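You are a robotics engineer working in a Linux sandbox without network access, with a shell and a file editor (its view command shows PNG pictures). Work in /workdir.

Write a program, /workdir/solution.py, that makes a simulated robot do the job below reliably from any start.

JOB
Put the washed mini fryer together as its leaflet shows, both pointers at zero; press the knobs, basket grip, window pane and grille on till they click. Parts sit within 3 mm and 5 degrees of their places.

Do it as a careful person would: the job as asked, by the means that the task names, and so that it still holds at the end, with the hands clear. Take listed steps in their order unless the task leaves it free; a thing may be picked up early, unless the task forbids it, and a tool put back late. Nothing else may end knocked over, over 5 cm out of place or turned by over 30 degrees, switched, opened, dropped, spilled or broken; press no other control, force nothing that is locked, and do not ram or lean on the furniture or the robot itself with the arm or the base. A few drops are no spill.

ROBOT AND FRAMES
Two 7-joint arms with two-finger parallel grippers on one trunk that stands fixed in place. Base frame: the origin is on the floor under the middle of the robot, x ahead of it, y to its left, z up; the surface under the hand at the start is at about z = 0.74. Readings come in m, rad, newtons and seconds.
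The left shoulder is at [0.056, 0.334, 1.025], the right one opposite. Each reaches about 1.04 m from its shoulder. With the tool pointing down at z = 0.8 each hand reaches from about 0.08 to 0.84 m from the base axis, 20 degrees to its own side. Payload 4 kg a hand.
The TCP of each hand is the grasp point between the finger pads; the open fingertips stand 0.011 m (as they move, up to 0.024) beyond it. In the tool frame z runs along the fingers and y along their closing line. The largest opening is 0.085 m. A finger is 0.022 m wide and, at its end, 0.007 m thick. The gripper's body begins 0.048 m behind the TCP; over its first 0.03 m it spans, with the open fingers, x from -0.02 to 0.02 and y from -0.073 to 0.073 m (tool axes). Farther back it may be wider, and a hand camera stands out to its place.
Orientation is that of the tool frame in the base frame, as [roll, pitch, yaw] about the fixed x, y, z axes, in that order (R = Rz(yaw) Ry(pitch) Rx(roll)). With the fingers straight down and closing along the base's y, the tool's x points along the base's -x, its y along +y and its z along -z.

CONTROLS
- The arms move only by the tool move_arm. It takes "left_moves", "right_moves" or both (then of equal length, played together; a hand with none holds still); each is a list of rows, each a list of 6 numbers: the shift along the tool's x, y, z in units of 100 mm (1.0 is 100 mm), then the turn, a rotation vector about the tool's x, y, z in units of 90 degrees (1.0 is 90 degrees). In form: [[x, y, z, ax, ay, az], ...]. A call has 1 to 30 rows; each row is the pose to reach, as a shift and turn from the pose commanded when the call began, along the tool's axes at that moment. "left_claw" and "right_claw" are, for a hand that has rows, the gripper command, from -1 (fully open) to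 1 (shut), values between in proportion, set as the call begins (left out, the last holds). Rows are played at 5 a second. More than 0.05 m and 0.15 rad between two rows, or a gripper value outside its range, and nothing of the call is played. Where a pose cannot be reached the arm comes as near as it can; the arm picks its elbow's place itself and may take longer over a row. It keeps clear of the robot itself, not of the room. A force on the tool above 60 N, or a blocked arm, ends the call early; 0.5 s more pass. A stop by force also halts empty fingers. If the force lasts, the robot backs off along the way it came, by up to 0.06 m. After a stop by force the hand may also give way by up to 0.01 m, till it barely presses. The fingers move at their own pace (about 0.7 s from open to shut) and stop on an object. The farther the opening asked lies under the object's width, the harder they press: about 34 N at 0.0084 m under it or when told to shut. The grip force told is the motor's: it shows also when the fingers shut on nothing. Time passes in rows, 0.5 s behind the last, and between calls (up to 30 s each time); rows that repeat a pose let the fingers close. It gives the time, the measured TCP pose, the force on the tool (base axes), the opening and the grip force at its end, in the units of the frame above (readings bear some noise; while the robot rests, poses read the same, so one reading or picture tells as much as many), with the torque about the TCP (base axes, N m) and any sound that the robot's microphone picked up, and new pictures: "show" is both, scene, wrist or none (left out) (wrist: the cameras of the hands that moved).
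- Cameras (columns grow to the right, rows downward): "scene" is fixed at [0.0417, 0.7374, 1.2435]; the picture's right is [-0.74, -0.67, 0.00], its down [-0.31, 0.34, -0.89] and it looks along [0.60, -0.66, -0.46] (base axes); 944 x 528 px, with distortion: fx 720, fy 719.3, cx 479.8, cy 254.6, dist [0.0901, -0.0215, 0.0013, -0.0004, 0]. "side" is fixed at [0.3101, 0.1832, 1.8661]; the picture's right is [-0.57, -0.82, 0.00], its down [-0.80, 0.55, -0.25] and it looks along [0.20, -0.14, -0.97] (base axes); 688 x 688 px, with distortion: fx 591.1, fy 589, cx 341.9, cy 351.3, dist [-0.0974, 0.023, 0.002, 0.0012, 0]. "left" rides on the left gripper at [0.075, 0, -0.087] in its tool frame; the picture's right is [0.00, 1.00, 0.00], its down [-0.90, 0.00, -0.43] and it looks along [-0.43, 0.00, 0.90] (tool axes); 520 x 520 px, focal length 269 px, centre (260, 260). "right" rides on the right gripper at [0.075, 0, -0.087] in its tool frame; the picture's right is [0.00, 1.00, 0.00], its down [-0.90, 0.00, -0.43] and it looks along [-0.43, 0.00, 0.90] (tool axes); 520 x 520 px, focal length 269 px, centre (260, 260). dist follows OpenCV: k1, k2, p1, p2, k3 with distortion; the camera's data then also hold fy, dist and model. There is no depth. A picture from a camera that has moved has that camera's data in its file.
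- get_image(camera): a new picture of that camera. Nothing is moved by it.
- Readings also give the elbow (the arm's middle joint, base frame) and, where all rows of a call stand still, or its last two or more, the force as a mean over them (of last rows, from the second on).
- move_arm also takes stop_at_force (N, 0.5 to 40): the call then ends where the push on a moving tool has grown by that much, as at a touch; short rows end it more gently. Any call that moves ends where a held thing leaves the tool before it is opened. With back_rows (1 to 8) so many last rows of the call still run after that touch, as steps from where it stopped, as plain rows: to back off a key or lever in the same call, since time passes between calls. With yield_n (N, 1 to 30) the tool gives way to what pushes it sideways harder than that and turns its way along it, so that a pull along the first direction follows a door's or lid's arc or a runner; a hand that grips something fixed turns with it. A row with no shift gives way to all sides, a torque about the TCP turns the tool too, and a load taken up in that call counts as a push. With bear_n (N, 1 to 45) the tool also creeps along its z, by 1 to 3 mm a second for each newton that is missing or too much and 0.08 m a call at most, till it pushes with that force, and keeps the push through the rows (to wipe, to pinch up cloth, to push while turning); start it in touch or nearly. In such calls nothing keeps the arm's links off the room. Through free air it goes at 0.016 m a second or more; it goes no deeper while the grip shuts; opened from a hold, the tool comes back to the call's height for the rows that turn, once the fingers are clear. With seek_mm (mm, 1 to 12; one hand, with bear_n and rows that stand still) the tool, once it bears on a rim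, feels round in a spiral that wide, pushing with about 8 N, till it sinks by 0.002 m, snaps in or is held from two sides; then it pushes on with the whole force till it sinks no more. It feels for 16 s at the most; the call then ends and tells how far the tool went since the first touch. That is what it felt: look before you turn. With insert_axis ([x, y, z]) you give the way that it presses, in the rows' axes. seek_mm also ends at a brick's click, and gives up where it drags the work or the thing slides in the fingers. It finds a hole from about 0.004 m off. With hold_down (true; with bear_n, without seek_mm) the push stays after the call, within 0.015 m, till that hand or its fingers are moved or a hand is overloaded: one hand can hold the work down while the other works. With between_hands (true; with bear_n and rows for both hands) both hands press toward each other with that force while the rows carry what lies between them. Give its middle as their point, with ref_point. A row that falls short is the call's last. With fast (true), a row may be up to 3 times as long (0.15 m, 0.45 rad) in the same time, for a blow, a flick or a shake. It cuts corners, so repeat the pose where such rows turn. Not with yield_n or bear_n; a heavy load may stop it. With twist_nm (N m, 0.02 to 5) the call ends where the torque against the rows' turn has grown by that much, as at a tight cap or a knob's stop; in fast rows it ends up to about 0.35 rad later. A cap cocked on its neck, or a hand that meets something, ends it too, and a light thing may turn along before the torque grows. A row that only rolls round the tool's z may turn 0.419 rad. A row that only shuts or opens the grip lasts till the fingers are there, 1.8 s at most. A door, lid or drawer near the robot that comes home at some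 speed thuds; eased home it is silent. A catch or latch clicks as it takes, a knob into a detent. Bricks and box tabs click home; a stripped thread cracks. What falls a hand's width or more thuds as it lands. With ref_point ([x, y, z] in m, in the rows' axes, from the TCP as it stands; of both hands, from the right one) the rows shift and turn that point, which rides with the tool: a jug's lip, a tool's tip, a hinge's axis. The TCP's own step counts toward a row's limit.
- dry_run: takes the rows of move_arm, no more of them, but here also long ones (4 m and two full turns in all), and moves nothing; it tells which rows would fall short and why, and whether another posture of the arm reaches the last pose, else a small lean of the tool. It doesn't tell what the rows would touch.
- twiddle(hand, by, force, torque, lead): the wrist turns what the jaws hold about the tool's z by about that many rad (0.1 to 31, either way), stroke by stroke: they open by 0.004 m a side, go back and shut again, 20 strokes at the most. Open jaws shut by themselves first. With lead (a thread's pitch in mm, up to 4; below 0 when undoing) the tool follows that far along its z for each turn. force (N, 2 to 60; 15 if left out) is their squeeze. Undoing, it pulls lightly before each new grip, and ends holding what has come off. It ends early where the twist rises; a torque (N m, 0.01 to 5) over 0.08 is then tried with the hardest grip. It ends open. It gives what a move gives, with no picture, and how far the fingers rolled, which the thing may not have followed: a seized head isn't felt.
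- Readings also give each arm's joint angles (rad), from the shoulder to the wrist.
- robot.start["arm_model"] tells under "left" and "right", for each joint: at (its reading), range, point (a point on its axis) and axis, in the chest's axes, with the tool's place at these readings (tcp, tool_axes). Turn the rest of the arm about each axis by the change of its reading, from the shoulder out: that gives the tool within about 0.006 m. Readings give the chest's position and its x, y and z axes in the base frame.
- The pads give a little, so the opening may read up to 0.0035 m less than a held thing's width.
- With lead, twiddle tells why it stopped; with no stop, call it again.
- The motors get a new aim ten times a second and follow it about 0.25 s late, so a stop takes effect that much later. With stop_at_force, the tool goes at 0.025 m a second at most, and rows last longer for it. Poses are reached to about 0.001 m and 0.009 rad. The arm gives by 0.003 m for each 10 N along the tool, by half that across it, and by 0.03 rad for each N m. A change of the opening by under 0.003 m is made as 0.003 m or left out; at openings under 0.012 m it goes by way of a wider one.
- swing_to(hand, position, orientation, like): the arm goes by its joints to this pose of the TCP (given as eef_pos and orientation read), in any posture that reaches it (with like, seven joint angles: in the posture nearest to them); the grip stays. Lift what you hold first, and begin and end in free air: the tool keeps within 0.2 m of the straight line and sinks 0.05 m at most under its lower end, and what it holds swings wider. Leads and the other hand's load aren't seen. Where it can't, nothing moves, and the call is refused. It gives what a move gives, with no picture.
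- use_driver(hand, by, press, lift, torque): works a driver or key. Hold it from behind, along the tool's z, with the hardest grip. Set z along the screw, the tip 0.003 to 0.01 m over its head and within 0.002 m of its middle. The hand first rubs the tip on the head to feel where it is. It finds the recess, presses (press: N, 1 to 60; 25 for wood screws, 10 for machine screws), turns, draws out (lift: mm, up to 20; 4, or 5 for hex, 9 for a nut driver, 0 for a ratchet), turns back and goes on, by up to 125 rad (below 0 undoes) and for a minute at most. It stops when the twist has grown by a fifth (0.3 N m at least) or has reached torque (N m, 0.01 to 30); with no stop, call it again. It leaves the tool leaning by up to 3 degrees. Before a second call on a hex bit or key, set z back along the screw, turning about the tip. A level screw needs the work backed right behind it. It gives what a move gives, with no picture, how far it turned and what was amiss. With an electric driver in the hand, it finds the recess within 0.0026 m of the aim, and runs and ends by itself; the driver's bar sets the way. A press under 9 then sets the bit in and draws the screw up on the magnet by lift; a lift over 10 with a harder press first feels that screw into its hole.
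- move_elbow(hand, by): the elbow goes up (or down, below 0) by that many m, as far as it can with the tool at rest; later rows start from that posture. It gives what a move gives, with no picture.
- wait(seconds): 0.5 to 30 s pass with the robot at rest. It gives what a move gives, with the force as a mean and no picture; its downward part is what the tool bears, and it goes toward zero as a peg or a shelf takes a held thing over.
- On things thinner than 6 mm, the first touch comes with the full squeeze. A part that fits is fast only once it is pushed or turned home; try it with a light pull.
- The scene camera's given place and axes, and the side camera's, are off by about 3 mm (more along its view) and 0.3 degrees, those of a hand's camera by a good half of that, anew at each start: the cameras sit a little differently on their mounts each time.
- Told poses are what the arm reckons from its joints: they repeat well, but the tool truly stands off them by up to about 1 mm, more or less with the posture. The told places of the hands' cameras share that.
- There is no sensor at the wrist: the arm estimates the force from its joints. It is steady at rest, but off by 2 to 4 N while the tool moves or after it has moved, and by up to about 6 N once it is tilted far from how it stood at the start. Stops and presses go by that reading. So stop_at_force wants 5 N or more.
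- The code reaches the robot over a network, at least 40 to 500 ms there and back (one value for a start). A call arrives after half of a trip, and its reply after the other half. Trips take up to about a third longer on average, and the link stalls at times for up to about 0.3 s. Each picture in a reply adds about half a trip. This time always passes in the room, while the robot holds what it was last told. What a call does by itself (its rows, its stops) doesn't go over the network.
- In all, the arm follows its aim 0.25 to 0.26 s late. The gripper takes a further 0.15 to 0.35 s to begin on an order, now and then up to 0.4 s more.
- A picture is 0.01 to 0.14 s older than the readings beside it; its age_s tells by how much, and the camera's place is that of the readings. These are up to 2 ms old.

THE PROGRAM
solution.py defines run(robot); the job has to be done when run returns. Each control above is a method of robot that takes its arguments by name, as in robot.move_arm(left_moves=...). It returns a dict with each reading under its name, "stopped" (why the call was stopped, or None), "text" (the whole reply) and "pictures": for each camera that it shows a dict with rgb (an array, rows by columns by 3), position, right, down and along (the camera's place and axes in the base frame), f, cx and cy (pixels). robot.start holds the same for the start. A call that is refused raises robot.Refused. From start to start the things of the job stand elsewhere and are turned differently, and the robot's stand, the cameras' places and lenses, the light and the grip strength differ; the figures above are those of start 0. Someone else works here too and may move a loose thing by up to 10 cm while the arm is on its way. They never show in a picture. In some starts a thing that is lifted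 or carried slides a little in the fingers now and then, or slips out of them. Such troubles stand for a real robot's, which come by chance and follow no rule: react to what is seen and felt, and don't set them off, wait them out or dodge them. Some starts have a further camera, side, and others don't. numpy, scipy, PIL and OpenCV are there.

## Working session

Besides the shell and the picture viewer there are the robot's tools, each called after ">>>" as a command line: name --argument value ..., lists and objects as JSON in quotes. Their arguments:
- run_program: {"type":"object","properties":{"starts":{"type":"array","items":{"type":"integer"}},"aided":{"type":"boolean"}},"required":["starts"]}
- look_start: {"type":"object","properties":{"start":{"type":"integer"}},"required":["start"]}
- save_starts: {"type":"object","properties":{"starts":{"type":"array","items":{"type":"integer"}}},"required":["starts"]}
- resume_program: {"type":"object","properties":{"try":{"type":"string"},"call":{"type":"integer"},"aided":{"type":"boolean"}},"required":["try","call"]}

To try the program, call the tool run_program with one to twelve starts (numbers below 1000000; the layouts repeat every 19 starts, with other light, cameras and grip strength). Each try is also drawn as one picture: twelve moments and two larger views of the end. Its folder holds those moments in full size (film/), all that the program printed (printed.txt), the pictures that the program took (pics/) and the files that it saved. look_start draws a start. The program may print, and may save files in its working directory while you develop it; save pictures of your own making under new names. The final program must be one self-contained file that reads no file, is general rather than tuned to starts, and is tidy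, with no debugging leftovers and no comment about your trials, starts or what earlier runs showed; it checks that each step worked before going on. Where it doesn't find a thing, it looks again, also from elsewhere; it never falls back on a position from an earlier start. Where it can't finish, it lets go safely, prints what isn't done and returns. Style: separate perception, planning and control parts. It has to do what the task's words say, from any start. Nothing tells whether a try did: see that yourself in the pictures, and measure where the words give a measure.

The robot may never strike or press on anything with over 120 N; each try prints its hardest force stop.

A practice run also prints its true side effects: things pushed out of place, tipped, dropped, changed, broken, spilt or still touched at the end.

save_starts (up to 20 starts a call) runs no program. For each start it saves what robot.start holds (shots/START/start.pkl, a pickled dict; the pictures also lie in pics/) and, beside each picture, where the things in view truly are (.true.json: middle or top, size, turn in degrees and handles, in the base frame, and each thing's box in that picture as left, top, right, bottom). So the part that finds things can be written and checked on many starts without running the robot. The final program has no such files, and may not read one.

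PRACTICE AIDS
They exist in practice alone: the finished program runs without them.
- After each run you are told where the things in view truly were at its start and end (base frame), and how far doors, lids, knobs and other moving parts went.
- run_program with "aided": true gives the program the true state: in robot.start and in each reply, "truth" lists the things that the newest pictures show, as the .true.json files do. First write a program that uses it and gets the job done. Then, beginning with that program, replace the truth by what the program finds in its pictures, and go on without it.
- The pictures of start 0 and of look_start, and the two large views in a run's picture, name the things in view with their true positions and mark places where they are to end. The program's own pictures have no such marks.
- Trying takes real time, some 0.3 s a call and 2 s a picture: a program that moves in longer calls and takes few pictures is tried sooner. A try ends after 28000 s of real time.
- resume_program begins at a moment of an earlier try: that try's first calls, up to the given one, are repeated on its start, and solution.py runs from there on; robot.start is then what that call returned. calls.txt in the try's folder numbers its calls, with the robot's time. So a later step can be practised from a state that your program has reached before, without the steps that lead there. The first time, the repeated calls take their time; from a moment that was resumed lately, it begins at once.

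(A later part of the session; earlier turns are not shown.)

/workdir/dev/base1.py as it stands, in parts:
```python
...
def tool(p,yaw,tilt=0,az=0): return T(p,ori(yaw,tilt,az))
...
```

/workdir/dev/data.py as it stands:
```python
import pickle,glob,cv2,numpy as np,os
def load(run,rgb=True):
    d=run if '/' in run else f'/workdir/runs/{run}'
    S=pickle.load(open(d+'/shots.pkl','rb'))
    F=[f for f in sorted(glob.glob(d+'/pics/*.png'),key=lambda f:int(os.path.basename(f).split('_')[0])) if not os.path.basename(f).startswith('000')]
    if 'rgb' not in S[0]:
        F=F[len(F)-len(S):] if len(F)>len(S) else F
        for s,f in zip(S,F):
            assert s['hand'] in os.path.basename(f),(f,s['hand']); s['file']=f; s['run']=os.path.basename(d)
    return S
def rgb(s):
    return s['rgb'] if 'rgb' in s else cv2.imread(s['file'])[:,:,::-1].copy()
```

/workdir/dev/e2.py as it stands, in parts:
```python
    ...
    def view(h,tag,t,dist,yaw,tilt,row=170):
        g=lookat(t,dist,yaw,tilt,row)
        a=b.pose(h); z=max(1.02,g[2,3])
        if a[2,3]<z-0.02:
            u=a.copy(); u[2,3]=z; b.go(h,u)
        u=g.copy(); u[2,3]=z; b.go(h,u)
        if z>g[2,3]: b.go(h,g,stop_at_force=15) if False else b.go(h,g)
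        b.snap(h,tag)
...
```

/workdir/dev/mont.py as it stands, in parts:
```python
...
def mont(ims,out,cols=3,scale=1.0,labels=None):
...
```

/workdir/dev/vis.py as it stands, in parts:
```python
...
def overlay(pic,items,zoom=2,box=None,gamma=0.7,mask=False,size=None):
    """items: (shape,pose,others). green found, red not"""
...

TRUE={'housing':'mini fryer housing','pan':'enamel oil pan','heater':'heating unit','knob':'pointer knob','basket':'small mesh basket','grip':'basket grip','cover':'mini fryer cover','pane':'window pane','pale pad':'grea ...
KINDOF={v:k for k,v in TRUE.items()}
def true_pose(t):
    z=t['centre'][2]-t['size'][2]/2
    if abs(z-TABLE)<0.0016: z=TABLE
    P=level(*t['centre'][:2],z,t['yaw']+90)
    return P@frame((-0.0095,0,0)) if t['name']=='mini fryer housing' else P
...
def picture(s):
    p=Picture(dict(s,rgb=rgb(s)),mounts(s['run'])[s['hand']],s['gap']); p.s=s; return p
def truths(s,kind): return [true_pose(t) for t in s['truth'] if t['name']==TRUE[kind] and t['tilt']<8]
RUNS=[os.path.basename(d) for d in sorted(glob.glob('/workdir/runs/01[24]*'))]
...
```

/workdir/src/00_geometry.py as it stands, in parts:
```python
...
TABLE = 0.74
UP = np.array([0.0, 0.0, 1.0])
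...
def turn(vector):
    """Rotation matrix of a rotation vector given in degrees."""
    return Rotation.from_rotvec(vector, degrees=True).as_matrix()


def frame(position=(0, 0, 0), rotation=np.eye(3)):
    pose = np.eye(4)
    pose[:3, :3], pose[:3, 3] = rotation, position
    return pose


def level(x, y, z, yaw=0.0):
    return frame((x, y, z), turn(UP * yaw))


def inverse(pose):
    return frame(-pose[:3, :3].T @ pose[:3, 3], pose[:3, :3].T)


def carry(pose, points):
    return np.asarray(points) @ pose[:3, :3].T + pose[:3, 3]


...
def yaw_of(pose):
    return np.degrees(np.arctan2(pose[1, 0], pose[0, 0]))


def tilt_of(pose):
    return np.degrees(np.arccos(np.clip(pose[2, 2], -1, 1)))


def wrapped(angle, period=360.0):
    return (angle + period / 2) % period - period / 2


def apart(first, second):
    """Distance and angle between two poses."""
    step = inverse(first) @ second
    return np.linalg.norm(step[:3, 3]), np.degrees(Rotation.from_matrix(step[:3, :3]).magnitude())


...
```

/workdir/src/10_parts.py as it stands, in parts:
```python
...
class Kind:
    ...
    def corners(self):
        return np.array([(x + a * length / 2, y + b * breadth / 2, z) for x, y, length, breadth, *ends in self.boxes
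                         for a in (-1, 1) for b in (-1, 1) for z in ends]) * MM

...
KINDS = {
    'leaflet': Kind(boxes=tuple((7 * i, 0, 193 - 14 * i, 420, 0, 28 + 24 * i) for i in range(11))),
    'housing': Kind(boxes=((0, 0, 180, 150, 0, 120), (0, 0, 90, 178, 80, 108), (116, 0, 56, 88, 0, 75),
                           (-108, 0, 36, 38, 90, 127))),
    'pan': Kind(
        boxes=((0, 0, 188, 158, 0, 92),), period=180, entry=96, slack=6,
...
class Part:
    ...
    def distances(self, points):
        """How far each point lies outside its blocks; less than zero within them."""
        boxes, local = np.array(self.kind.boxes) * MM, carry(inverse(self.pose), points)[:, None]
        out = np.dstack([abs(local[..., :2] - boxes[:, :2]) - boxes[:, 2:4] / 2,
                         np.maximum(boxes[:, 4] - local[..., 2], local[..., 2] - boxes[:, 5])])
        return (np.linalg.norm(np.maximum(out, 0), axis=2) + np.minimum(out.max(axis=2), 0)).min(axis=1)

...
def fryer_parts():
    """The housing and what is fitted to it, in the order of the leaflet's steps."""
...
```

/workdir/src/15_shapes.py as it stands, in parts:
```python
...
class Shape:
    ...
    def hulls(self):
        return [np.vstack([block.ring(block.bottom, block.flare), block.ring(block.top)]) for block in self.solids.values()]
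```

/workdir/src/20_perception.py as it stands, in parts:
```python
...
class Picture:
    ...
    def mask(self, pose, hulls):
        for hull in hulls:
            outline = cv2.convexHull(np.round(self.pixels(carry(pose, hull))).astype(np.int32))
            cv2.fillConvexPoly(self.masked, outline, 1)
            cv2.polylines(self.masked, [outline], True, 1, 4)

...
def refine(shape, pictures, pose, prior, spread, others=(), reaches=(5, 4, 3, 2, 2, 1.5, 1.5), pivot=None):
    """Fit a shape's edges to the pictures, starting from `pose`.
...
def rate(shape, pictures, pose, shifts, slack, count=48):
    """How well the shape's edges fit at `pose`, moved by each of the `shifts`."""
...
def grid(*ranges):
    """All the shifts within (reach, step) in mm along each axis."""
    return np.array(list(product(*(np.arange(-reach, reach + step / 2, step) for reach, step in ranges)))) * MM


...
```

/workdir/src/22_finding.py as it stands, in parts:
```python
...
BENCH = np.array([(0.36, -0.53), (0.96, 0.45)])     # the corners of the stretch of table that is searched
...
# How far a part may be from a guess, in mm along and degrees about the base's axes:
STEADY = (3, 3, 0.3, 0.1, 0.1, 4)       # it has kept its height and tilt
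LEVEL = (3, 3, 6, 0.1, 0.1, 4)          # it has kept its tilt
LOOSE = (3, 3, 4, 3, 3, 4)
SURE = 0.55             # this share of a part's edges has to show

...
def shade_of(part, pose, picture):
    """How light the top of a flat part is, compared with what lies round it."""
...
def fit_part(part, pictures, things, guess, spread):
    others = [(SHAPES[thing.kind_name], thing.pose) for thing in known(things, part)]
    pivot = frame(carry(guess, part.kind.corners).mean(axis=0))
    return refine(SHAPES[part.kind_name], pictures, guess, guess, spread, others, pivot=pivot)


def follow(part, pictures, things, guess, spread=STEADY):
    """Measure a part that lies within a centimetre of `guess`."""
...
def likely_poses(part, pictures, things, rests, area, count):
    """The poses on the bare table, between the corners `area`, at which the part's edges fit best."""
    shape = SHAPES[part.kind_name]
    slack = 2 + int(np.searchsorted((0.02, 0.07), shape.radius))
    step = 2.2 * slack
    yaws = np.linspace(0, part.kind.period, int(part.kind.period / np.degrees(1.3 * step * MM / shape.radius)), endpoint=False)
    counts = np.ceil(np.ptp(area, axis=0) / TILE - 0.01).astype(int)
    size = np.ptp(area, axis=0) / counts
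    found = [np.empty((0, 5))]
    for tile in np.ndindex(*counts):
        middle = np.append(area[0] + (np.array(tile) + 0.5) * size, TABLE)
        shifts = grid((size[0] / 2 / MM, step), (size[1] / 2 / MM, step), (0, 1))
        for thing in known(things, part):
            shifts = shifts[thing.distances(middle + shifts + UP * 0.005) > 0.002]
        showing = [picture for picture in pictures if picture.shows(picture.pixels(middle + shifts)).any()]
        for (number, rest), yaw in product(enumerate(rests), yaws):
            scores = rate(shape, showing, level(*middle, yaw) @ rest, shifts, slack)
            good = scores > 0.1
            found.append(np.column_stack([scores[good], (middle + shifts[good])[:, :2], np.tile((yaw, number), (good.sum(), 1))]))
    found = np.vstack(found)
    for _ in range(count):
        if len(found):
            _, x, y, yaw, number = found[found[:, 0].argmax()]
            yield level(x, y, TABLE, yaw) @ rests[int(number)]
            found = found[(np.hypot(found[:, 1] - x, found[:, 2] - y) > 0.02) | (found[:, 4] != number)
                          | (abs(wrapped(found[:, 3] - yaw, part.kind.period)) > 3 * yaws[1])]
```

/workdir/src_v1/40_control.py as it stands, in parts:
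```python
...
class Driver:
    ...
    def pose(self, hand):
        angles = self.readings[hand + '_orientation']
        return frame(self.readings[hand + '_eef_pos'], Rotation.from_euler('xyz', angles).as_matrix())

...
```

View /workdir/v/a.png

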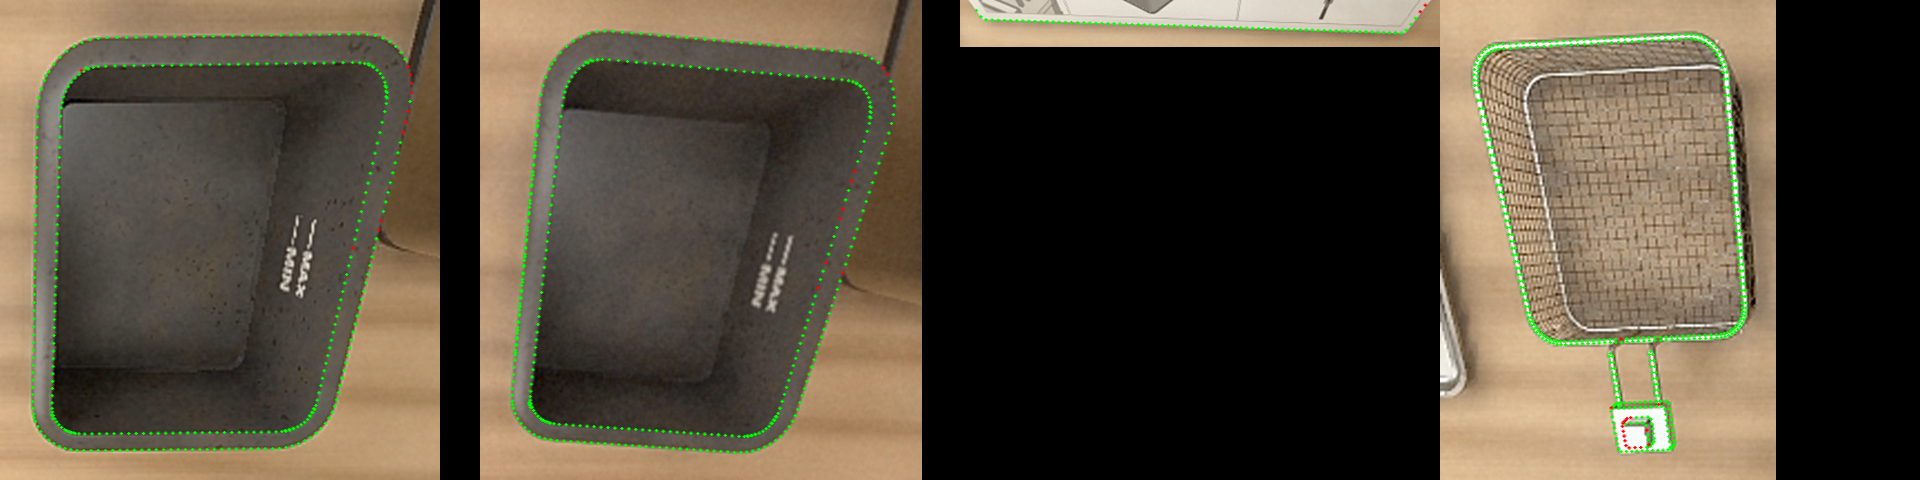

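```bash
cd /workdir/src && python - <<'E'
s=open('22_finding.py').read()
s=s.replace("(3, 3, 0.3, 0.1, 0.1, 4)  ","(3, 3, 0.3, 0.1, 0.1, 15) ").replace("(3, 3, 6, 0.1, 0.1, 4) ","(3, 3, 6, 0.1, 0.1, 15)").replace("(3, 3, 4, 3, 3, 4)","(3, 3, 4, 3, 3, 15)")
s=s.replace("""            shifts = shifts[thing.distances(middle + shifts + UP * 0.005) > 0.002]
""","""            shifts = shifts[thing.distances(middle + shifts + UP * np.clip(thing.pose[2, 3] - TABLE, 0, 0.02)) > 0.004]
""")
s+='''

def judge(part, pictures, things, sighting):
    """How well the pictures bear out a sighting, each taken by itself."""
    views = [fit_part(part, [picture], things, sighting.pose, STEADY) for picture in pictures]
    seen = np.array([view.seen for view in views])
    if seen.max() < 0.4:
        return 0.0
    if part.kind_name in SHADES:
        least, most = SHADES[part.kind_name]
        if not least < shade_of(part, sighting.pose, pictures[seen.argmax()]) < most:
            return 0.0
    return np.average([view.support for view in views], weights=seen ** 2) * min(seen.sum() + 0.3, 1)
'''
s=s.replace("SURE = 0.55 ","SHADES = {'pale pad': (0.75, 9), 'dark pad': (0, 0.7)}\nSURE = 0.55 ")
open('22_finding.py','w').write(s)
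E
cd ../dev; cat > q4.py <<'E'
from vis import *
ORDER=['leaflet','housing','cover','pan','heater','basket','pane','grille','grip','dark pad','pale pad','knob','knob']
for run in RUNS[int(sys.argv[1])::2]:
    S=load(run)[2:7]; pics=[picture(s) for s in S]; things=[]; t0=time.time()
    for kind in ORDER:
        part=Part(kind,kind); T=[P for s in S for P in truths(s,kind)]
        pad='pad' in kind
        C=[follow(part,pics,things,P,LEVEL if pad else STEADY) for P in likely_poses(part,pics,things,[frame(UP*(0.011 if pad else 0))],BENCH,8)]
        J=[judge(part,pics,things,c) if c.support>0.35 else 0 for c in C]
        def err(c):
            P=min(T,key=lambda P:apart(P,c.pose)[0]); return np.linalg.norm((P-c.pose)[:2,3])*1e3,(c.pose-P)[2,3]*1e3,wrapped(yaw_of(c.pose)-yaw_of(P),KINDS[kind].period)
        E=[err(c) for c in C]; ok=[e[0]<3.5 and abs(e[2])<(12 if kind=='knob' else 3) for e in E]
        good=[(j,c.seen,i,*e) for i,(c,e,o,j) in enumerate(zip(C,E,ok,J)) if o]; bad=[(j,c.seen,e[0],e[2]) for c,e,o,j in zip(C,E,ok,J) if not o]
        g=max(good) if good else None
        print('R',run[-2:],kind.replace(' ','_'),'%.2f %.2f %d %.1f %.1f %.1f'%(*g[:2],good[0][2],*g[3:]) if g else '0 0 9 0 0 0','%.2f %.2f %.0f %.0f'%max(bad) if bad else '0 0 0 0')
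        part.pose=C[g[2]].pose if g else T[0]; things.append(part)
    print('T',time.time()-t0,flush=True)
E
cat > q4.sh <<'X'
export OMP_NUM_THREADS=1 OPENBLAS_NUM_THREADS=1; python q4.py 0 > /tmp/a0 & python q4.py 1 > /tmp/a1; wait; cat /tmp/a0 /tmp/a1 > /tmp/a; grep ^T /tmp/a | head -3; python - <<'E'
import numpy as np,collections
D=collections.defaultdict(list)
for l in open('/tmp/a'):
    if l[0]=='R': w=l.split(); D[w[2]].append([float(x) for x in [w[1]]+w[3:]])
for k,v in D.items():
    v=np.array(v); print(k,'sup min %.2f med %.2f seen min %.2f rank max %d xy max %.1f z %.1f..%.1f yaw %.1f | bad max %.2f'%(v[:,1].min(),np.median(v[:,1]),v[:,2].min(),v[:,3].max(),v[:,4].max(),v[:,5].min(),v[:,5].max(),abs(v[:,6]).max(),v[:,7].max()))
    for r in sorted(v.tolist(),key=lambda r:r[1]-r[7])[:2]: print('    ',*r)
E
X
bash q4.sh
```

```text
T 28.477450132369995
T 29.742043018341064
T 31.626490592956543
leaflet sup min 0.90 med 0.95 seen min 0.43 rank max 0 xy max 1.5 z -0.2..0.6 yaw 0.5 | bad max 0.83
     35.0 0.94 0.45 0.0 1.5 0.3 -0.2 0.82 0.45 12.0 -0.0
     31.0 0.96 0.43 0.0 1.1 0.3 0.1 0.83 0.43 12.0 0.0
housing sup min 0.71 med 0.75 seen min 1.00 rank max 0 xy max 1.7 z -0.5..0.7 yaw 0.2 | bad max 0.67
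     22.0 0.74 1.0 0.0 1.1 -0.3 0.0 0.62 1.0 1.0 -180.0
     21.0 0.71 1.0 0.0 0.4 -0.1 0.1 0.59 1.0 1.0 -180.0
cover sup min 0.80 med 0.87 seen min 1.00 rank max 0 xy max 2.3 z -0.9..0.4 yaw 0.6 | bad max 0.85
     31.0 0.87 1.0 0.0 0.5 0.0 0.5 0.85 1.0 7.0 1.0
     20.0 0.87 1.0 0.0 1.8 -0.6 0.5 0.7 1.0 2.0 -179.0
pan sup min 0.74 med 0.78 seen min 0.85 rank max 0 xy max 2.2 z -0.8..1.0 yaw 0.7 | bad max 0.60
     21.0 0.78 0.85 0.0 0.8 -0.8 0.3 0.6 0.86 10.0 0.0
     25.0 0.77 0.9 0.0 0.8 0.0 -0.4 0.58 0.9 10.0 -0.0
heater sup min 0.79 med 0.88 seen min 0.91 rank max 0 xy max 2.4 z -0.0..1.6 yaw 0.7 | bad max 0.71
     26.0 0.79 1.0 0.0 1.3 -0.0 -0.4 0.64 0.82 111.0 180.0
     34.0 0.86 0.95 0.0 0.0 0.2 -0.0 0.7 0.88 111.0 -180.0
basket sup min 0.83 med 0.89 seen min 1.00 rank max 0 xy max 1.9 z -0.6..-0.0 yaw 0.5 | bad max 0.78
     30.0 0.83 1.0 0.0 1.9 -0.4 0.3 0.69 0.87 51.0 -180.0
     20.0 0.92 1.0 0.0 0.8 -0.4 0.5 0.78 0.89 50.0 -180.0
pane sup min 0.95 med 0.98 seen min 1.00 rank max 0 xy max 2.5 z -1.0..-0.1 yaw 0.6 | bad max 0.98
     27.0 0.98 1.0 0.0 0.6 -0.4 0.2 0.98 1.0 7.0 0.0
     28.0 0.99 1.0 0.0 2.0 -0.7 0.2 0.94 1.0 7.0 0.0
grille sup min 0.82 med 0.91 seen min 0.98 rank max 7 xy max 2.6 z -0.9..0.2 yaw 0.4 | bad max 0.69
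     28.0 0.95 1.0 0.0 1.5 -0.9 0.1 0.69 1.0 15.0 0.0
     25.0 0.96 1.0 0.0 0.1 -0.3 0.4 0.67 1.0 13.0 0.0
grip sup min 0.92 med 0.94 seen min 1.00 rank max 0 xy max 2.1 z -0.7..0.0 yaw 1.3 | bad max 0.95
     28.0 0.95 1.0 0.0 0.9 0.0 -0.0 0.95 1.0 6.0 0.0
     26.0 0.94 1.0 0.0 1.0 -0.0 -0.2 0.91 1.0 9.0 0.0
dark_pad sup min 0.98 med 0.98 seen min 1.00 rank max 3 xy max 1.7 z -2.8..0.1 yaw 0.5 | bad max 0.67
     25.0 0.98 1.0 0.0 1.3 -1.0 -0.2 0.67 1.0 33.0 -0.0
     35.0 0.98 1.0 0.0 0.7 0.1 -0.1 0.65 1.0 33.0 0.0
pale_pad sup min 0.90 med 0.96 seen min 1.00 rank max 3 xy max 2.8 z -2.0..2.4 yaw 0.6 | bad max 0.63
     21.0 0.9 1.0 1.0 1.9 -0.6 -0.0 0.63 1.0 362.0 -1.0
     29.0 0.94 1.0 0.0 0.9 1.0 0.1 0.59 1.0 346.0 8.0
knob sup min 0.93 med 0.96 seen min 1.00 rank max 0 xy max 2.1 z -0.8..0.8 yaw 1.6 | bad max 0.94
     20.0 0.93 1.0 0.0 0.9 -0.2 -0.3 0.94 1.0 1.0 37.0
     20.0 0.94 1.0 0.0 0.9 -0.3 0.6 0.94 1.0 1.0 37.0
```

```bash
cd /workdir/src && cat >> 22_finding.py <<'E'


def gauge(part, pictures, guess, hinges):
    """Measure a held part, which may have slid down in the fingers or swung about the `hinges`."""
    shape = SHAPES[part.kind_name]
    pivot = frame(np.mean([picture.tool[:3, 3] for picture in pictures], axis=0), guess[:3, :3])
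    swing = 0.3 + 3 * np.max(abs(np.array(hinges) @ guess[:3, :3]), axis=0)
    shifts = grid((0, 1), (0, 1), (9, 1)) - UP * 0.007
    options = []
    for hinge, angle in product(hinges, (0, -2, 2, -4, 4, -7, 7)):
        pose = frame(pivot[:3, 3], turn(hinge * angle)) @ frame(-pivot[:3, 3]) @ guess
        scores = rate(shape, pictures, pose, shifts, 2, 96)
        options.append((scores.max(), frame(shifts[scores.argmax()]) @ pose))
    spread = (0.7, 0.7, 6, *swing[:2], np.degrees(0.0005 / shape.radius))
    sightings = [refine(shape, pictures, start, guess, spread, pivot=pivot)
                 for start in (guess, max(options, key=lambda option: option[0])[1])]
    return sightings[int(sightings[1].support > sightings[0].support + 0.04)]
E
cd ../dev; cat > q6.py <<'E'
from vis import *
rng=np.random.default_rng(0); OUT=[]
PARTS={p.name:p for p in fryer_parts()}
def tp(s,kind,near):
    T=[t for t in s['truth'] if t['name']==TRUE[kind]]
    if not T: return None,None
    t=min(T,key=lambda t:apart(true_pose(t),near)[0]); return true_pose(t),t['tilt']
def rec(tag,s,kind,c,T,extra=0):
    d=(c.pose-T)[:3,3]*1e3; OUT.append((tag,kind,s['run'][-2:],s['n'],c.support,c.seen,*d,wrapped(yaw_of(c.pose)-yaw_of(T),KINDS[kind].period),tilt_of(c.pose),extra))
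for run in RUNS[int(sys.argv[1])::2]:
    for s in load(run)[7:]:
        name=s['part'] or 'housing'; kind=PARTS[name].kind_name
        things=[Part(n,PARTS[n].kind_name if n in PARTS else 'leaflet',pose=P) for n,(P,f) in s['poses'].items()]
        part=next(t for t in things if t.name==name)
        for t in things:
            if t is not part and t.pose is not None:
                T,tl=tp(s,t.kind_name,t.pose)
                if T is not None and apart(T,t.pose)[0]<0.01: t.pose=T
        if part.pose is None or 'survey' in s['why']: continue
        pic=picture(s); why=s['why'].split('<')[0]
        if s['hold']:
            guess=pic.tool@inverse(s['hold'][2][s['hold'][1].index(s['hand'])]); T,tl=tp(s,kind,guess)
            if T is None or apart(T,guess)[0]>0.02: continue
            c=gauge(part,[pic],guess,[pic.tool[:3,1]]); rec('held' if why=='insert' else 'gripped',s,kind,c,T,(guess-T)[2,3]*1e3)
            if why=='insert':
                host=next(t for t in things if t.name==PARTS[name].host.name); part.pose=c.pose
                pic.mask(c.pose,SHAPES[kind].hulls() if kind not in('basket','heater') else KINDS[kind].corners.reshape(-1,8,3)); pic.maps={}
                c=follow(host,[pic],things,host.pose@level(*rng.normal(0,0.001,2),0,rng.normal(0,.4)),(1.5,1.5,.3,.1,.1,.7)); rec('host',s,kind,c,host.pose)
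            continue
        T,tl=tp(s,kind,part.pose)
        if T is None or apart(T,part.pose)[0]>0.02 or tl>2: continue
        guess=T@level(*rng.normal(0,0.002,2),0,rng.normal(0,1))
        sh=shade_of(part,T,pic) if 'pad' in kind else 0
        if why=='take': rec('hover',s,kind,follow(part,[pic],things,guess),T)
        elif T[2,3]<TABLE+0.02: rec('table',s,kind,follow(part,[pic],things,guess),T,sh); rec('table-loose',s,kind,follow(part,[pic],things,guess,LEVEL if 'pad' in kind else LOOSE),T)
        else: rec('seated',s,kind,follow(part,[pic],things,guess,LOOSE),T,sh)
pickle.dump(OUT,open('/tmp/q6_%s.pkl'%sys.argv[1],'wb'))
E
cat > q6s.py <<'E'
import pickle,numpy as np,collections,sys
O=pickle.load(open('/tmp/q6_0.pkl','rb'))+pickle.load(open('/tmp/q6_1.pkl','rb'))
D=collections.defaultdict(list)
for o in O: D[o[0],o[1]].append(o[2:])
for k in sorted(D):
    if len(sys.argv)>1 and k[0] not in sys.argv[1:]: continue
    v=np.array(D[k],float); w=v[v[:,2].argmin()]
    print('%-11s %-8s n%2d sup %.2f/%.2f seen %.2f | dx %4.1f±%.1f dy %4.1f±%.1f dz %4.1f±%.1f (max %.1f %.1f) yaw %.1f tilt %.1f x %.2f..%.2f  worst %d:%d'%(*k,len(v),v[:,2].min(),np.median(v[:,2]),v[:,3].min(),v[:,4].mean(),v[:,4].std(),v[:,5].mean(),v[:,5].std(),v[:,6].mean(),v[:,6].std(),np.hypot(v[:,4],v[:,5]).max(),abs(v[:,6]).max(),abs(v[:,7]).max(),v[:,8].max(),v[:,9].min(),v[:,9].max(),w[0],w[1]))
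E
export OMP_NUM_THREADS=1 OPENBLAS_NUM_THREADS=1; time (python q6.py 0 & python q6.py 1; wait); python q6s.py
```

```text
gripped     basket   n15 sup 0.73/0.84 seen 0.63 | dx  0.3±0.6 dy  0.6±1.4 dz -0.7±0.7 (max 5.4 3.2) yaw 0.5 tilt 4.4 x -0.70..1.28  worst 21:112
gripped     cover    n13 sup 0.85/0.88 seen 0.72 | dx  0.1±0.5 dy -0.4±0.4 dz  0.1±0.4 (max 1.4 1.1) yaw 0.5 tilt 0.3 x -0.35..0.77  worst 26:147
gripped     dark pad n13 sup 0.66/0.93 seen 0.75 | dx  0.3±0.4 dy -0.3±0.4 dz -0.9±0.3 (max 1.6 1.4) yaw 0.5 tilt 2.3 x -1.19..0.05  worst 34:249
gripped     grille   n11 sup 0.88/0.91 seen 0.94 | dx  0.1±0.5 dy  0.4±0.5 dz  0.2±0.5 (max 1.2 1.4) yaw 0.5 tilt 0.7 x -0.02..0.94  worst 24:230
gripped     grip     n13 sup 0.95/0.96 seen 0.78 | dx  0.0±0.4 dy -0.1±0.6 dz -0.3±0.3 (max 1.3 0.6) yaw 0.5 tilt 0.6 x -0.11..0.83  worst 31:146
gripped     heater   n14 sup 0.80/0.83 seen 0.76 | dx  0.4±0.7 dy  0.6±0.5 dz -0.0±0.3 (max 2.0 0.5) yaw 0.4 tilt 0.5 x -0.45..2.98  worst 28:49
gripped     knob     n28 sup 0.88/0.93 seen 0.56 | dx  0.2±0.6 dy  0.1±0.4 dz  0.1±0.7 (max 1.6 1.7) yaw 0.8 tilt 1.9 x -0.83..1.10  worst 29:66
gripped     pale pad n16 sup 0.77/0.94 seen 0.78 | dx -0.1±0.5 dy -0.0±0.4 dz -0.6±0.6 (max 1.6 1.4) yaw 0.5 tilt 1.6 x -1.57..1.01  worst 22:185
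gripped     pan      n32 sup 0.68/0.87 seen 0.28 | dx -1.0±1.1 dy  0.2±0.8 dz  1.0±0.7 (max 3.0 2.9) yaw 0.4 tilt 1.6 x -0.13..2.06  worst 23:38
gripped     pane     n13 sup 0.84/0.88 seen 0.88 | dx  0.2±0.8 dy  0.1±0.4 dz  0.3±0.5 (max 1.3 1.2) yaw 0.5 tilt 0.8 x -0.57..0.73  worst 28:165
held        basket   n14 sup 0.51/0.78 seen 0.64 | dx  0.9±1.2 dy  0.8±2.0 dz -1.7±2.6 (max 6.6 9.4) yaw 0.5 tilt 4.7 x -0.31..7.88  worst 31:115
held        cover    n14 sup 0.79/0.89 seen 0.72 | dx  0.2±0.6 dy -0.3±0.7 dz -0.0±0.5 (max 1.9 1.0) yaw 0.6 tilt 1.6 x -0.91..7.45  worst 24:152
held        dark pad n11 sup 0.82/0.89 seen 0.75 | dx  0.0±0.4 dy -1.0±0.6 dz -0.7±0.5 (max 2.0 1.6) yaw 0.6 tilt 2.6 x -1.14..0.67  worst 29:212
held        grille   n11 sup 0.63/0.73 seen 0.93 | dx  0.0±0.5 dy  0.4±0.4 dz  0.1±0.5 (max 1.4 1.1) yaw 0.5 tilt 0.7 x -0.47..3.38  worst 26:230
held        grip     n13 sup 0.91/0.95 seen 0.78 | dx  0.2±0.5 dy  0.0±0.5 dz  0.2±0.4 (max 1.3 0.8) yaw 0.4 tilt 1.1 x -0.58..0.95  worst 31:150
held        heater   n14 sup 0.86/0.88 seen 0.76 | dx  0.2±0.8 dy  0.9±0.5 dz -0.1±0.5 (max 1.9 0.8) yaw 0.5 tilt 0.9 x -0.26..10.90  worst 24:51
held        knob     n27 sup 0.87/0.94 seen 0.56 | dx  0.3±0.5 dy  0.2±0.5 dz -0.4±0.9 (max 2.2 1.9) yaw 1.5 tilt 2.9 x -0.90..1.57  worst 20:89
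held        pale pad n11 sup 0.70/0.83 seen 0.78 | dx -0.1±0.4 dy  0.3±0.4 dz -0.3±0.3 (max 1.1 0.7) yaw 0.5 tilt 2.5 x -0.83..0.68  worst 22:188
held        pan      n34 sup 0.51/0.77 seen 0.27 | dx -0.6±1.9 dy  0.7±1.1 dz  1.3±1.6 (max 7.7 5.1) yaw 0.6 tilt 4.0 x -2.18..3.87  worst 23:49
held        pane     n13 sup 0.88/0.92 seen 0.88 | dx  0.3±0.6 dy  0.0±0.5 dz  0.3±0.5 (max 1.3 1.4) yaw 0.6 tilt 0.7 x -0.67..0.66  worst 26:167
host        basket   n14 sup 0.73/0.76 seen 0.31 | dx  0.1±0.7 dy -0.2±0.6 dz  0.0±0.0 (max 1.8 0.0) yaw 0.5 tilt 0.0 x 0.00..0.00  worst 32:112
host        cover    n14 sup 0.13/0.18 seen 0.03 | dx  1.8±6.3 dy  6.7±2.6 dz  0.0±0.0 (max 12.1 0.0) yaw 3.9 tilt 0.0 x 0.00..0.00  worst 26:150
host        dark pad n11 sup 0.77/0.85 seen 0.41 | dx  0.4±0.5 dy -0.7±0.5 dz  0.0±0.2 (max 2.0 0.6) yaw 0.4 tilt 0.2 x 0.00..0.00  worst 34:265
host        grille   n11 sup 0.63/0.77 seen 0.36 | dx  0.4±0.8 dy  0.0±0.5 dz  0.1±0.2 (max 2.1 0.5) yaw 0.8 tilt 0.1 x 0.00..0.00  worst 22:231
host        grip     n13 sup 0.57/0.78 seen 0.03 | dx -0.9±1.5 dy  0.5±0.6 dz -0.1±0.1 (max 4.4 0.4) yaw 3.7 tilt 0.1 x 0.00..0.00  worst 25:141
host        heater   n14 sup 0.75/0.76 seen 0.32 | dx  0.5±0.7 dy  0.1±0.6 dz -0.1±0.1 (max 1.7 0.2) yaw 0.4 tilt 0.0 x 0.00..0.00  worst 20:51
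host        knob     n27 sup 0.78/0.86 seen 0.50 | dx  0.3±0.7 dy  0.3±1.0 dz  0.1±0.3 (max 2.5 1.0) yaw 0.8 tilt 0.3 x 0.00..0.00  worst 25:78
host        pale pad n11 sup 0.74/0.86 seen 0.39 | dx  0.5±0.4 dy -0.6±0.4 dz  0.0±0.2 (max 1.5 0.4) yaw 0.4 tilt 0.1 x 0.00..0.00  worst 32:195
host        pan      n34 sup 0.00/0.71 seen 0.00 | dx  0.3±1.7 dy  0.5±0.9 dz  0.0±0.0 (max 7.1 0.1) yaw 2.2 tilt 0.1 x 0.00..0.00  worst 22:33
host        pane     n13 sup 0.70/0.86 seen 0.43 | dx -0.3±0.7 dy  0.1±0.5 dz  0.3±0.4 (max 1.8 0.9) yaw 0.8 tilt 0.1 x 0.00..0.00  worst 26:167
hover       basket   n15 sup 0.84/0.88 seen 0.89 | dx  0.2±0.5 dy  0.4±0.7 dz -0.2±0.3 (max 1.9 0.7) yaw 0.6 tilt 0.4 x 0.00..0.00  worst 31:124
hover       cover    n13 sup 0.88/0.90 seen 0.82 | dx  0.3±0.7 dy -0.2±0.5 dz  0.1±0.3 (max 1.5 0.7) yaw 0.6 tilt 0.2 x 0.00..0.00  worst 33:149
hover       dark pad n13 sup 0.82/0.95 seen 1.00 | dx  0.0±0.6 dy -0.4±0.8 dz -0.0±0.1 (max 2.5 0.2) yaw 0.3 tilt 0.1 x 0.00..0.00  worst 34:245
hover       grille   n11 sup 0.87/0.92 seen 1.00 | dx  0.1±0.6 dy  0.3±0.4 dz  0.4±0.3 (max 1.3 1.0) yaw 0.4 tilt 0.1 x 0.00..0.00  worst 24:226
hover       grip     n13 sup 0.95/0.96 seen 1.00 | dx -0.1±0.5 dy -0.0±0.5 dz  0.1±0.1 (max 1.2 0.3) yaw 0.4 tilt 0.0 x 0.00..0.00  worst 32:129
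hover       heater   n14 sup 0.89/0.90 seen 0.83 | dx  0.4±0.6 dy  0.5±0.4 dz -0.0±0.2 (max 1.7 0.3) yaw 0.6 tilt 0.2 x 0.00..0.00  worst 35:44
hover       knob     n28 sup 0.92/0.96 seen 1.00 | dx  0.1±0.5 dy  0.1±0.6 dz  0.0±0.1 (max 1.6 0.2) yaw 1.1 tilt 0.0 x 0.00..0.00  worst 27:62
hover       pale pad n17 sup 0.84/0.96 seen 1.00 | dx -0.0±0.4 dy  0.1±0.7 dz  0.0±0.1 (max 2.1 0.3) yaw 0.5 tilt 0.0 x 0.00..0.00  worst 34:213
hover       pan      n32 sup 0.81/0.88 seen 0.68 | dx -0.1±0.6 dy  0.3±0.5 dz -0.2±0.4 (max 1.5 0.9) yaw 0.6 tilt 0.1 x 0.00..0.00  worst 30:23
hover       pane     n13 sup 0.93/0.96 seen 1.00 | dx  0.3±0.7 dy  0.1±0.4 dz  0.2±0.3 (max 1.8 0.8) yaw 0.6 tilt 0.0 x 0.00..0.00  worst 31:181
seated      basket   n13 sup 0.75/0.91 seen 0.73 | dx -0.7±0.7 dy  0.6±0.6 dz  0.8±0.5 (max 2.1 1.5) yaw 0.6 tilt 2.1 x 0.00..0.00  worst 26:117
seated      cover    n13 sup 0.80/0.89 seen 1.00 | dx  0.2±0.7 dy  0.4±0.5 dz  0.2±0.8 (max 1.9 1.4) yaw 0.5 tilt 1.1 x 0.00..0.00  worst 26:156
seated      dark pad n11 sup 0.41/0.67 seen 0.90 | dx  0.6±1.0 dy -1.2±1.1 dz  8.8±3.2 (max 3.2 13.3) yaw 2.0 tilt 8.3 x 0.35..0.41  worst 26:213
seated      grille   n11 sup 0.84/0.92 seen 0.97 | dx -1.0±0.7 dy  0.2±0.4 dz  0.3±0.7 (max 2.1 1.7) yaw 0.4 tilt 5.9 x 0.00..0.00  worst 26:238
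seated      grip     n13 sup 0.89/0.92 seen 1.00 | dx -0.1±0.7 dy  0.0±0.5 dz  0.4±0.8 (max 1.2 1.7) yaw 0.7 tilt 3.1 x 0.00..0.00  worst 35:141
seated      heater   n14 sup 0.82/0.91 seen 1.00 | dx  0.7±0.8 dy  1.1±0.8 dz  0.3±0.5 (max 2.5 1.2) yaw 0.6 tilt 0.6 x 0.00..0.00  worst 26:57
seated      knob     n27 sup 0.92/0.95 seen 0.27 | dx -0.0±0.6 dy  0.0±0.6 dz  1.1±1.2 (max 1.6 3.3) yaw 1.3 tilt 0.8 x 0.00..0.00  worst 21:78
seated      pale pad n11 sup 0.89/0.94 seen 0.65 | dx -0.6±0.7 dy  0.3±0.5 dz -1.3±1.0 (max 1.7 3.9) yaw 0.8 tilt 3.4 x 0.99..1.14  worst 33:200
seated      pan      n14 sup 0.81/0.85 seen 0.78 | dx  0.0±0.5 dy  0.3±0.6 dz -0.0±0.6 (max 1.6 1.1) yaw 0.4 tilt 0.3 x 0.00..0.00  worst 26:40
seated      pane     n13 sup 0.98/0.99 seen 1.00 | dx -0.2±0.7 dy  0.1±0.5 dz -0.3±0.6 (max 1.8 1.2) yaw 0.5 tilt 1.3 x 0.00..0.00  worst 26:175
table       basket   n14 sup 0.91/0.92 seen 0.73 | dx  0.1±0.5 dy  0.3±0.5 dz -0.1±0.1 (max 1.2 0.4) yaw 0.5 tilt 0.0 x 0.00..0.00  worst 25:112
table       cover    n13 sup 0.82/0.87 seen 1.00 | dx  0.2±0.8 dy  0.3±0.5 dz  0.3±0.4 (max 1.6 1.0) yaw 0.6 tilt 0.1 x 0.00..0.00  worst 24:143
table       dark pad n13 sup 0.97/0.98 seen 1.00 | dx -0.3±0.5 dy -0.2±0.4 dz -0.0±0.1 (max 1.0 0.2) yaw 0.3 tilt 0.0 x 0.38..0.47  worst 25:238
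table       grille   n18 sup 0.87/0.92 seen 1.00 | dx -0.1±0.6 dy  0.0±0.5 dz -0.1±0.3 (max 1.7 0.4) yaw 0.4 tilt 0.0 x 0.00..0.00  worst 24:224
table       grip     n13 sup 0.93/0.96 seen 1.00 | dx -0.6±0.5 dy  0.2±0.5 dz -0.0±0.1 (max 1.4 0.2) yaw 0.5 tilt 0.0 x 0.00..0.00  worst 34:148
table       heater   n13 sup 0.87/0.92 seen 1.00 | dx  0.2±0.7 dy  0.7±0.6 dz -0.0±0.2 (max 1.9 0.3) yaw 0.8 tilt 0.2 x 0.00..0.00  worst 21:42
table       housing  n16 sup 0.91/0.95 seen 0.95 | dx  0.3±0.7 dy  0.3±0.5 dz  0.1±0.4 (max 1.6 0.8) yaw 0.2 tilt 0.1 x 0.00..0.00  worst 21:17
table       knob     n28 sup 0.87/0.96 seen 1.00 | dx -0.3±0.5 dy  0.2±0.6 dz  0.1±0.0 (max 2.1 0.2) yaw 1.3 tilt 0.0 x 0.00..0.00  worst 35:81
table       pale pad n17 sup 0.96/0.97 seen 1.00 | dx -0.5±0.5 dy  0.3±0.6 dz  0.0±0.1 (max 2.0 0.3) yaw 0.6 tilt 0.0 x 1.34..1.51  worst 32:186
table       pan      n16 sup 0.88/0.92 seen 0.87 | dx -0.5±0.6 dy  0.2±0.6 dz -0.2±0.2 (max 2.0 0.5) yaw 0.6 tilt 0.0 x 0.00..0.00  worst 27:20
table       pane     n13 sup 0.96/0.98 seen 1.00 | dx  0.1±0.7 dy  0.2±0.5 dz  0.3±0.3 (max 1.5 0.8) yaw 0.6 tilt 0.0 x 0.00..0.00  worst 35:160
table-loose basket   n14 sup 0.90/0.92 seen 0.73 | dx  0.3±0.6 dy  0.4±0.5 dz -0.2±0.3 (max 1.3 0.6) yaw 0.5 tilt 0.7 x 0.00..0.00  worst 25:112
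table-loose cover    n13 sup 0.85/0.89 seen 1.00 | dx  0.3±0.8 dy  0.3±0.5 dz  0.3±0.6 (max 1.5 1.3) yaw 0.6 tilt 0.7 x 0.00..0.00  worst 24:143
table-loose dark pad n13 sup 0.97/0.98 seen 1.00 | dx -0.3±0.5 dy -0.2±0.4 dz -0.1±0.3 (max 1.0 0.5) yaw 0.3 tilt 0.0 x 0.00..0.00  worst 25:238
table-loose grille   n18 sup 0.87/0.94 seen 1.00 | dx -0.2±0.6 dy -0.0±0.5 dz -0.2±0.7 (max 1.4 1.2) yaw 0.5 tilt 3.1 x 0.00..0.00  worst 24:224
table-loose grip     n13 sup 0.93/0.97 seen 1.00 | dx -0.7±0.5 dy  0.1±0.5 dz  0.1±0.3 (max 1.6 0.6) yaw 0.5 tilt 1.7 x 0.00..0.00  worst 34:148
table-loose heater   n13 sup 0.87/0.93 seen 1.00 | dx  0.3±0.8 dy  1.0±0.6 dz  0.1±0.4 (max 2.2 0.8) yaw 0.5 tilt 0.6 x 0.00..0.00  worst 21:42
table-loose housing  n16 sup 0.91/0.95 seen 0.95 | dx  0.3±0.7 dy  0.6±0.6 dz  0.1±0.6 (max 2.2 1.3) yaw 0.2 tilt 0.4 x 0.00..0.00  worst 21:17
table-loose knob     n28 sup 0.88/0.96 seen 1.00 | dx -0.2±0.6 dy  0.2±0.6 dz  1.2±0.4 (max 2.0 2.1) yaw 1.0 tilt 0.7 x 0.00..0.00  worst 33:86
table-loose pale pad n17 sup 0.96/0.97 seen 1.00 | dx -0.4±0.5 dy  0.3±0.6 dz  0.1±0.3 (max 2.0 0.9) yaw 0.6 tilt 0.0 x 0.00..0.00  worst 32:186
table-loose pan      n16 sup 0.88/0.92 seen 0.87 | dx -0.5±0.7 dy  0.2±0.6 dz -0.2±0.2 (max 2.1 0.6) yaw 0.7 tilt 0.3 x 0.00..0.00  worst 27:20
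table-loose pane     n13 sup 0.97/0.98 seen 1.00 | dx -0.0±0.7 dy  0.2±0.6 dz  0.6±0.6 (max 1.6 1.6) yaw 0.6 tilt 1.1 x 0.00..0.00  worst 20:159
real	5m41.958s
user	10m4.815s
sys	0m8.355s
```

```bash
cd /workdir/dev; cat > q7.py <<'E'
from vis import *
out=[]
for run in RUNS:
  S=load(run)
  for i,s in enumerate(S):
    if not s['hold'] or s['hold'][0] not in('basket','oil pan'): continue
    kind='basket' if s['hold'][0]=='basket' else 'pan'; part=Part(kind,kind)
    if s['hand']!=s['hold'][1][0]: continue
    pics=[picture(x) for x in S[i:i+len(s['hold'][1])]]
    guess=pics[0].tool@inverse(s['hold'][2][0]); t=[t for t in s['truth'] if t['name']==TRUE[kind]]
    if not t: continue
    t=t[0]; c=gauge(part,pics,guess,[guess[:3,0],guess[:3,1]])
    rv=Rotation.from_matrix((inverse(guess)@c.pose)[:3,:3]).as_rotvec(degrees=True); cor=carry(c.pose,np.vstack(SHAPES[kind].hulls()) if kind=='pan' else KINDS[kind].corners)
    if t['tilt']>0.6 or abs(rv).max()>1 or abs((c.pose-guess)[2,3])>0.002: print(run[-2:],s['n'],kind,s['why'][:6],'sup %.2f'%c.support,'d',((c.pose-guess)[:3,3]*1e3).round(1),'rot',rv.round(1),'true tilt',t['tilt'],'c-guess',((np.array(t['centre'])-carry(guess,(0,0,0.046)))*1e3).round(1))
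    if (run[-2:],s['n']) in (('21',112),('31',115),('23',48),('23',47)): out.append(overlay(pics[0],[(SHAPES[kind],c.pose,())],box=(0,0,520,520),zoom=1.2))
mont(out,'/workdir/v/a.png',3)
E
python q7.py
```

```text
23 41 pan insert sup 0.54 d [ 0.  -1.5  0.5] rot [-1.6 -0.2  0.3] true tilt 4 c-guess [ 0.2 -2.1 -0.3]
23 48 pan insert sup 0.57 d [-0.6  0.7 -1.6] rot [0.  0.1 0. ] true tilt 2 c-guess [-0.8 -0.9 -3.3]
23 54 pan insert sup 0.48 d [ 0.6  0.  -0.9] rot [-0.3 -0.7  0. ] true tilt 1 c-guess [-0.5 -1.9 -2.3]
27 28 pan take<t sup 0.63 d [-4.2 -1.4  2.7] rot [-1.4  2.5  0.1] true tilt 0 c-guess [ 0.2  1.3 -0.5]
27 32 pan insert sup 0.64 d [-3.1 -2.1  3.6] rot [-1.7  1.6  0. ] true tilt 1 c-guess [-0.4  0.6  0.7]
35 32 pan insert sup 0.67 d [-0.4 -4.   2.5] rot [-3.   0.1 -0.2] true tilt 2 c-guess [-0.3 -1.2  2.2]
20 28 pan take<t sup 0.77 d [-1.   1.6 -2.6] rot [0.8 0.3 0.1] true tilt 0 c-guess [-0.7  0.3 -0.9]
20 110 basket insert sup 0.76 d [-3.5 -0.8 -6.4] rot [-0.3  2.1  0.3] true tilt 3 c-guess [-2.2 -1.2 -5.6]
21 32 pan insert sup 0.61 d [-1.1  2.4 -0.7] rot [1.1 0.4 0. ] true tilt 0 c-guess [-1.7 -0.6 -0.1]
21 112 basket take<t sup 0.74 d [-0.   7.4 -3.1] rot [ 4.7  0.1 -0.6] true tilt 0 c-guess [-0.6  1.7  0. ]
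21 115 basket insert sup 0.57 d [1.1 3.5 0.3] rot [ 1.6 -0.6 -0.2] true tilt 0 c-guess [-0.9  1.1  0.2]
22 28 pan take<t sup 0.55 d [ 0.  -1.7 -1.4] rot [-1.3  0.3 -0.2] true tilt 0 c-guess [ 0.3  1.  -0.8]
22 32 pan insert sup 0.50 d [-4.5 -4.6  5.5] rot [-3.5  2.6  0.1] true tilt 1 c-guess [-0.8  0.5  1. ]
22 111 basket insert sup 0.85 d [-0.1 -0.4 -0.9] rot [-0.6  0.3 -0.2] true tilt 1 c-guess [ 0.3 -0.3  0.8]
24 32 pan insert sup 0.62 d [ 0.4 -1.2  0.8] rot [-1.2 -0.2 -0.1] true tilt 2 c-guess [ 0.4 -1.3  1. ]
24 111 basket insert sup 0.81 d [-0.4  0.2 -1.4] rot [-0.2  0.5  0.1] true tilt 1 c-guess [-0.5 -0.8  0.2]
25 41 pan insert sup 0.60 d [ 2.2 -0.8  1.4] rot [-1.  -0.8 -0. ] true tilt 1 c-guess [0.4 0.2 0.5]
26 28 pan take<t sup 0.62 d [ 1.3  1.  -0.6] rot [ 0.3 -1.   0.3] true tilt 0 c-guess [-0.7  1.4 -1.2]
26 32 pan insert sup 0.57 d [1.6 0.4 0.7] rot [-0.3 -1.   0.4] true tilt 1 c-guess [-0.6  0.9  0. ]
28 32 pan insert sup 0.58 d [0.5 0.4 1.8] rot [-0.4 -0.8 -0.1] true tilt 2 c-guess [-0.8 -0.4  1.2]
29 32 pan insert sup 0.73 d [-0.7  2.1 -1.1] rot [0.9 0.3 0. ] true tilt 1 c-guess [-0.4  0.2  0.8]
29 113 basket insert sup 0.77 d [ 0.2  0.7 -0.8] rot [-0.5  0.2  0. ] true tilt 1 c-guess [-0.3  0.2  0.1]
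31 115 basket insert sup 0.75 d [-6.5  0.6 -8.1] rot [ 0.   4.  -0.1] true tilt 4 c-guess [-3.4 -0.5 -7.4]
31 128 basket take<t sup 0.84 d [-1.4  0.6 -0.5] rot [-0.1  1.2  0.2] true tilt 1 c-guess [-1.3  0.2  0. ]
31 131 basket insert sup 0.83 d [-1.8  1.4  0. ] rot [0.3 1.4 0. ] true tilt 1 c-guess [-2.  -0.5  0.3]
32 28 pan take<t sup 0.52 d [ 0.1  4.2 -3.5] rot [ 2.2  0.2 -0.1] true tilt 0 c-guess [-0.3  0.3 -1. ]
32 32 pan insert sup 0.66 d [-3.9  0.9  3.8] rot [ 0.1  2.2 -0.1] true tilt 1 c-guess [-0.2 -0.6  0.4]
33 32 pan insert sup 0.65 d [ 0.1 -0.5  0.7] rot [-0.9 -0.2  0.1] true tilt 2 c-guess [ 0.1 -0.3  0.8]
34 32 pan insert sup 0.72 d [-1.2  0.2  1.1] rot [-0.4  0.7  0. ] true tilt 1 c-guess [ 0.5 -0.2  0.9]
```

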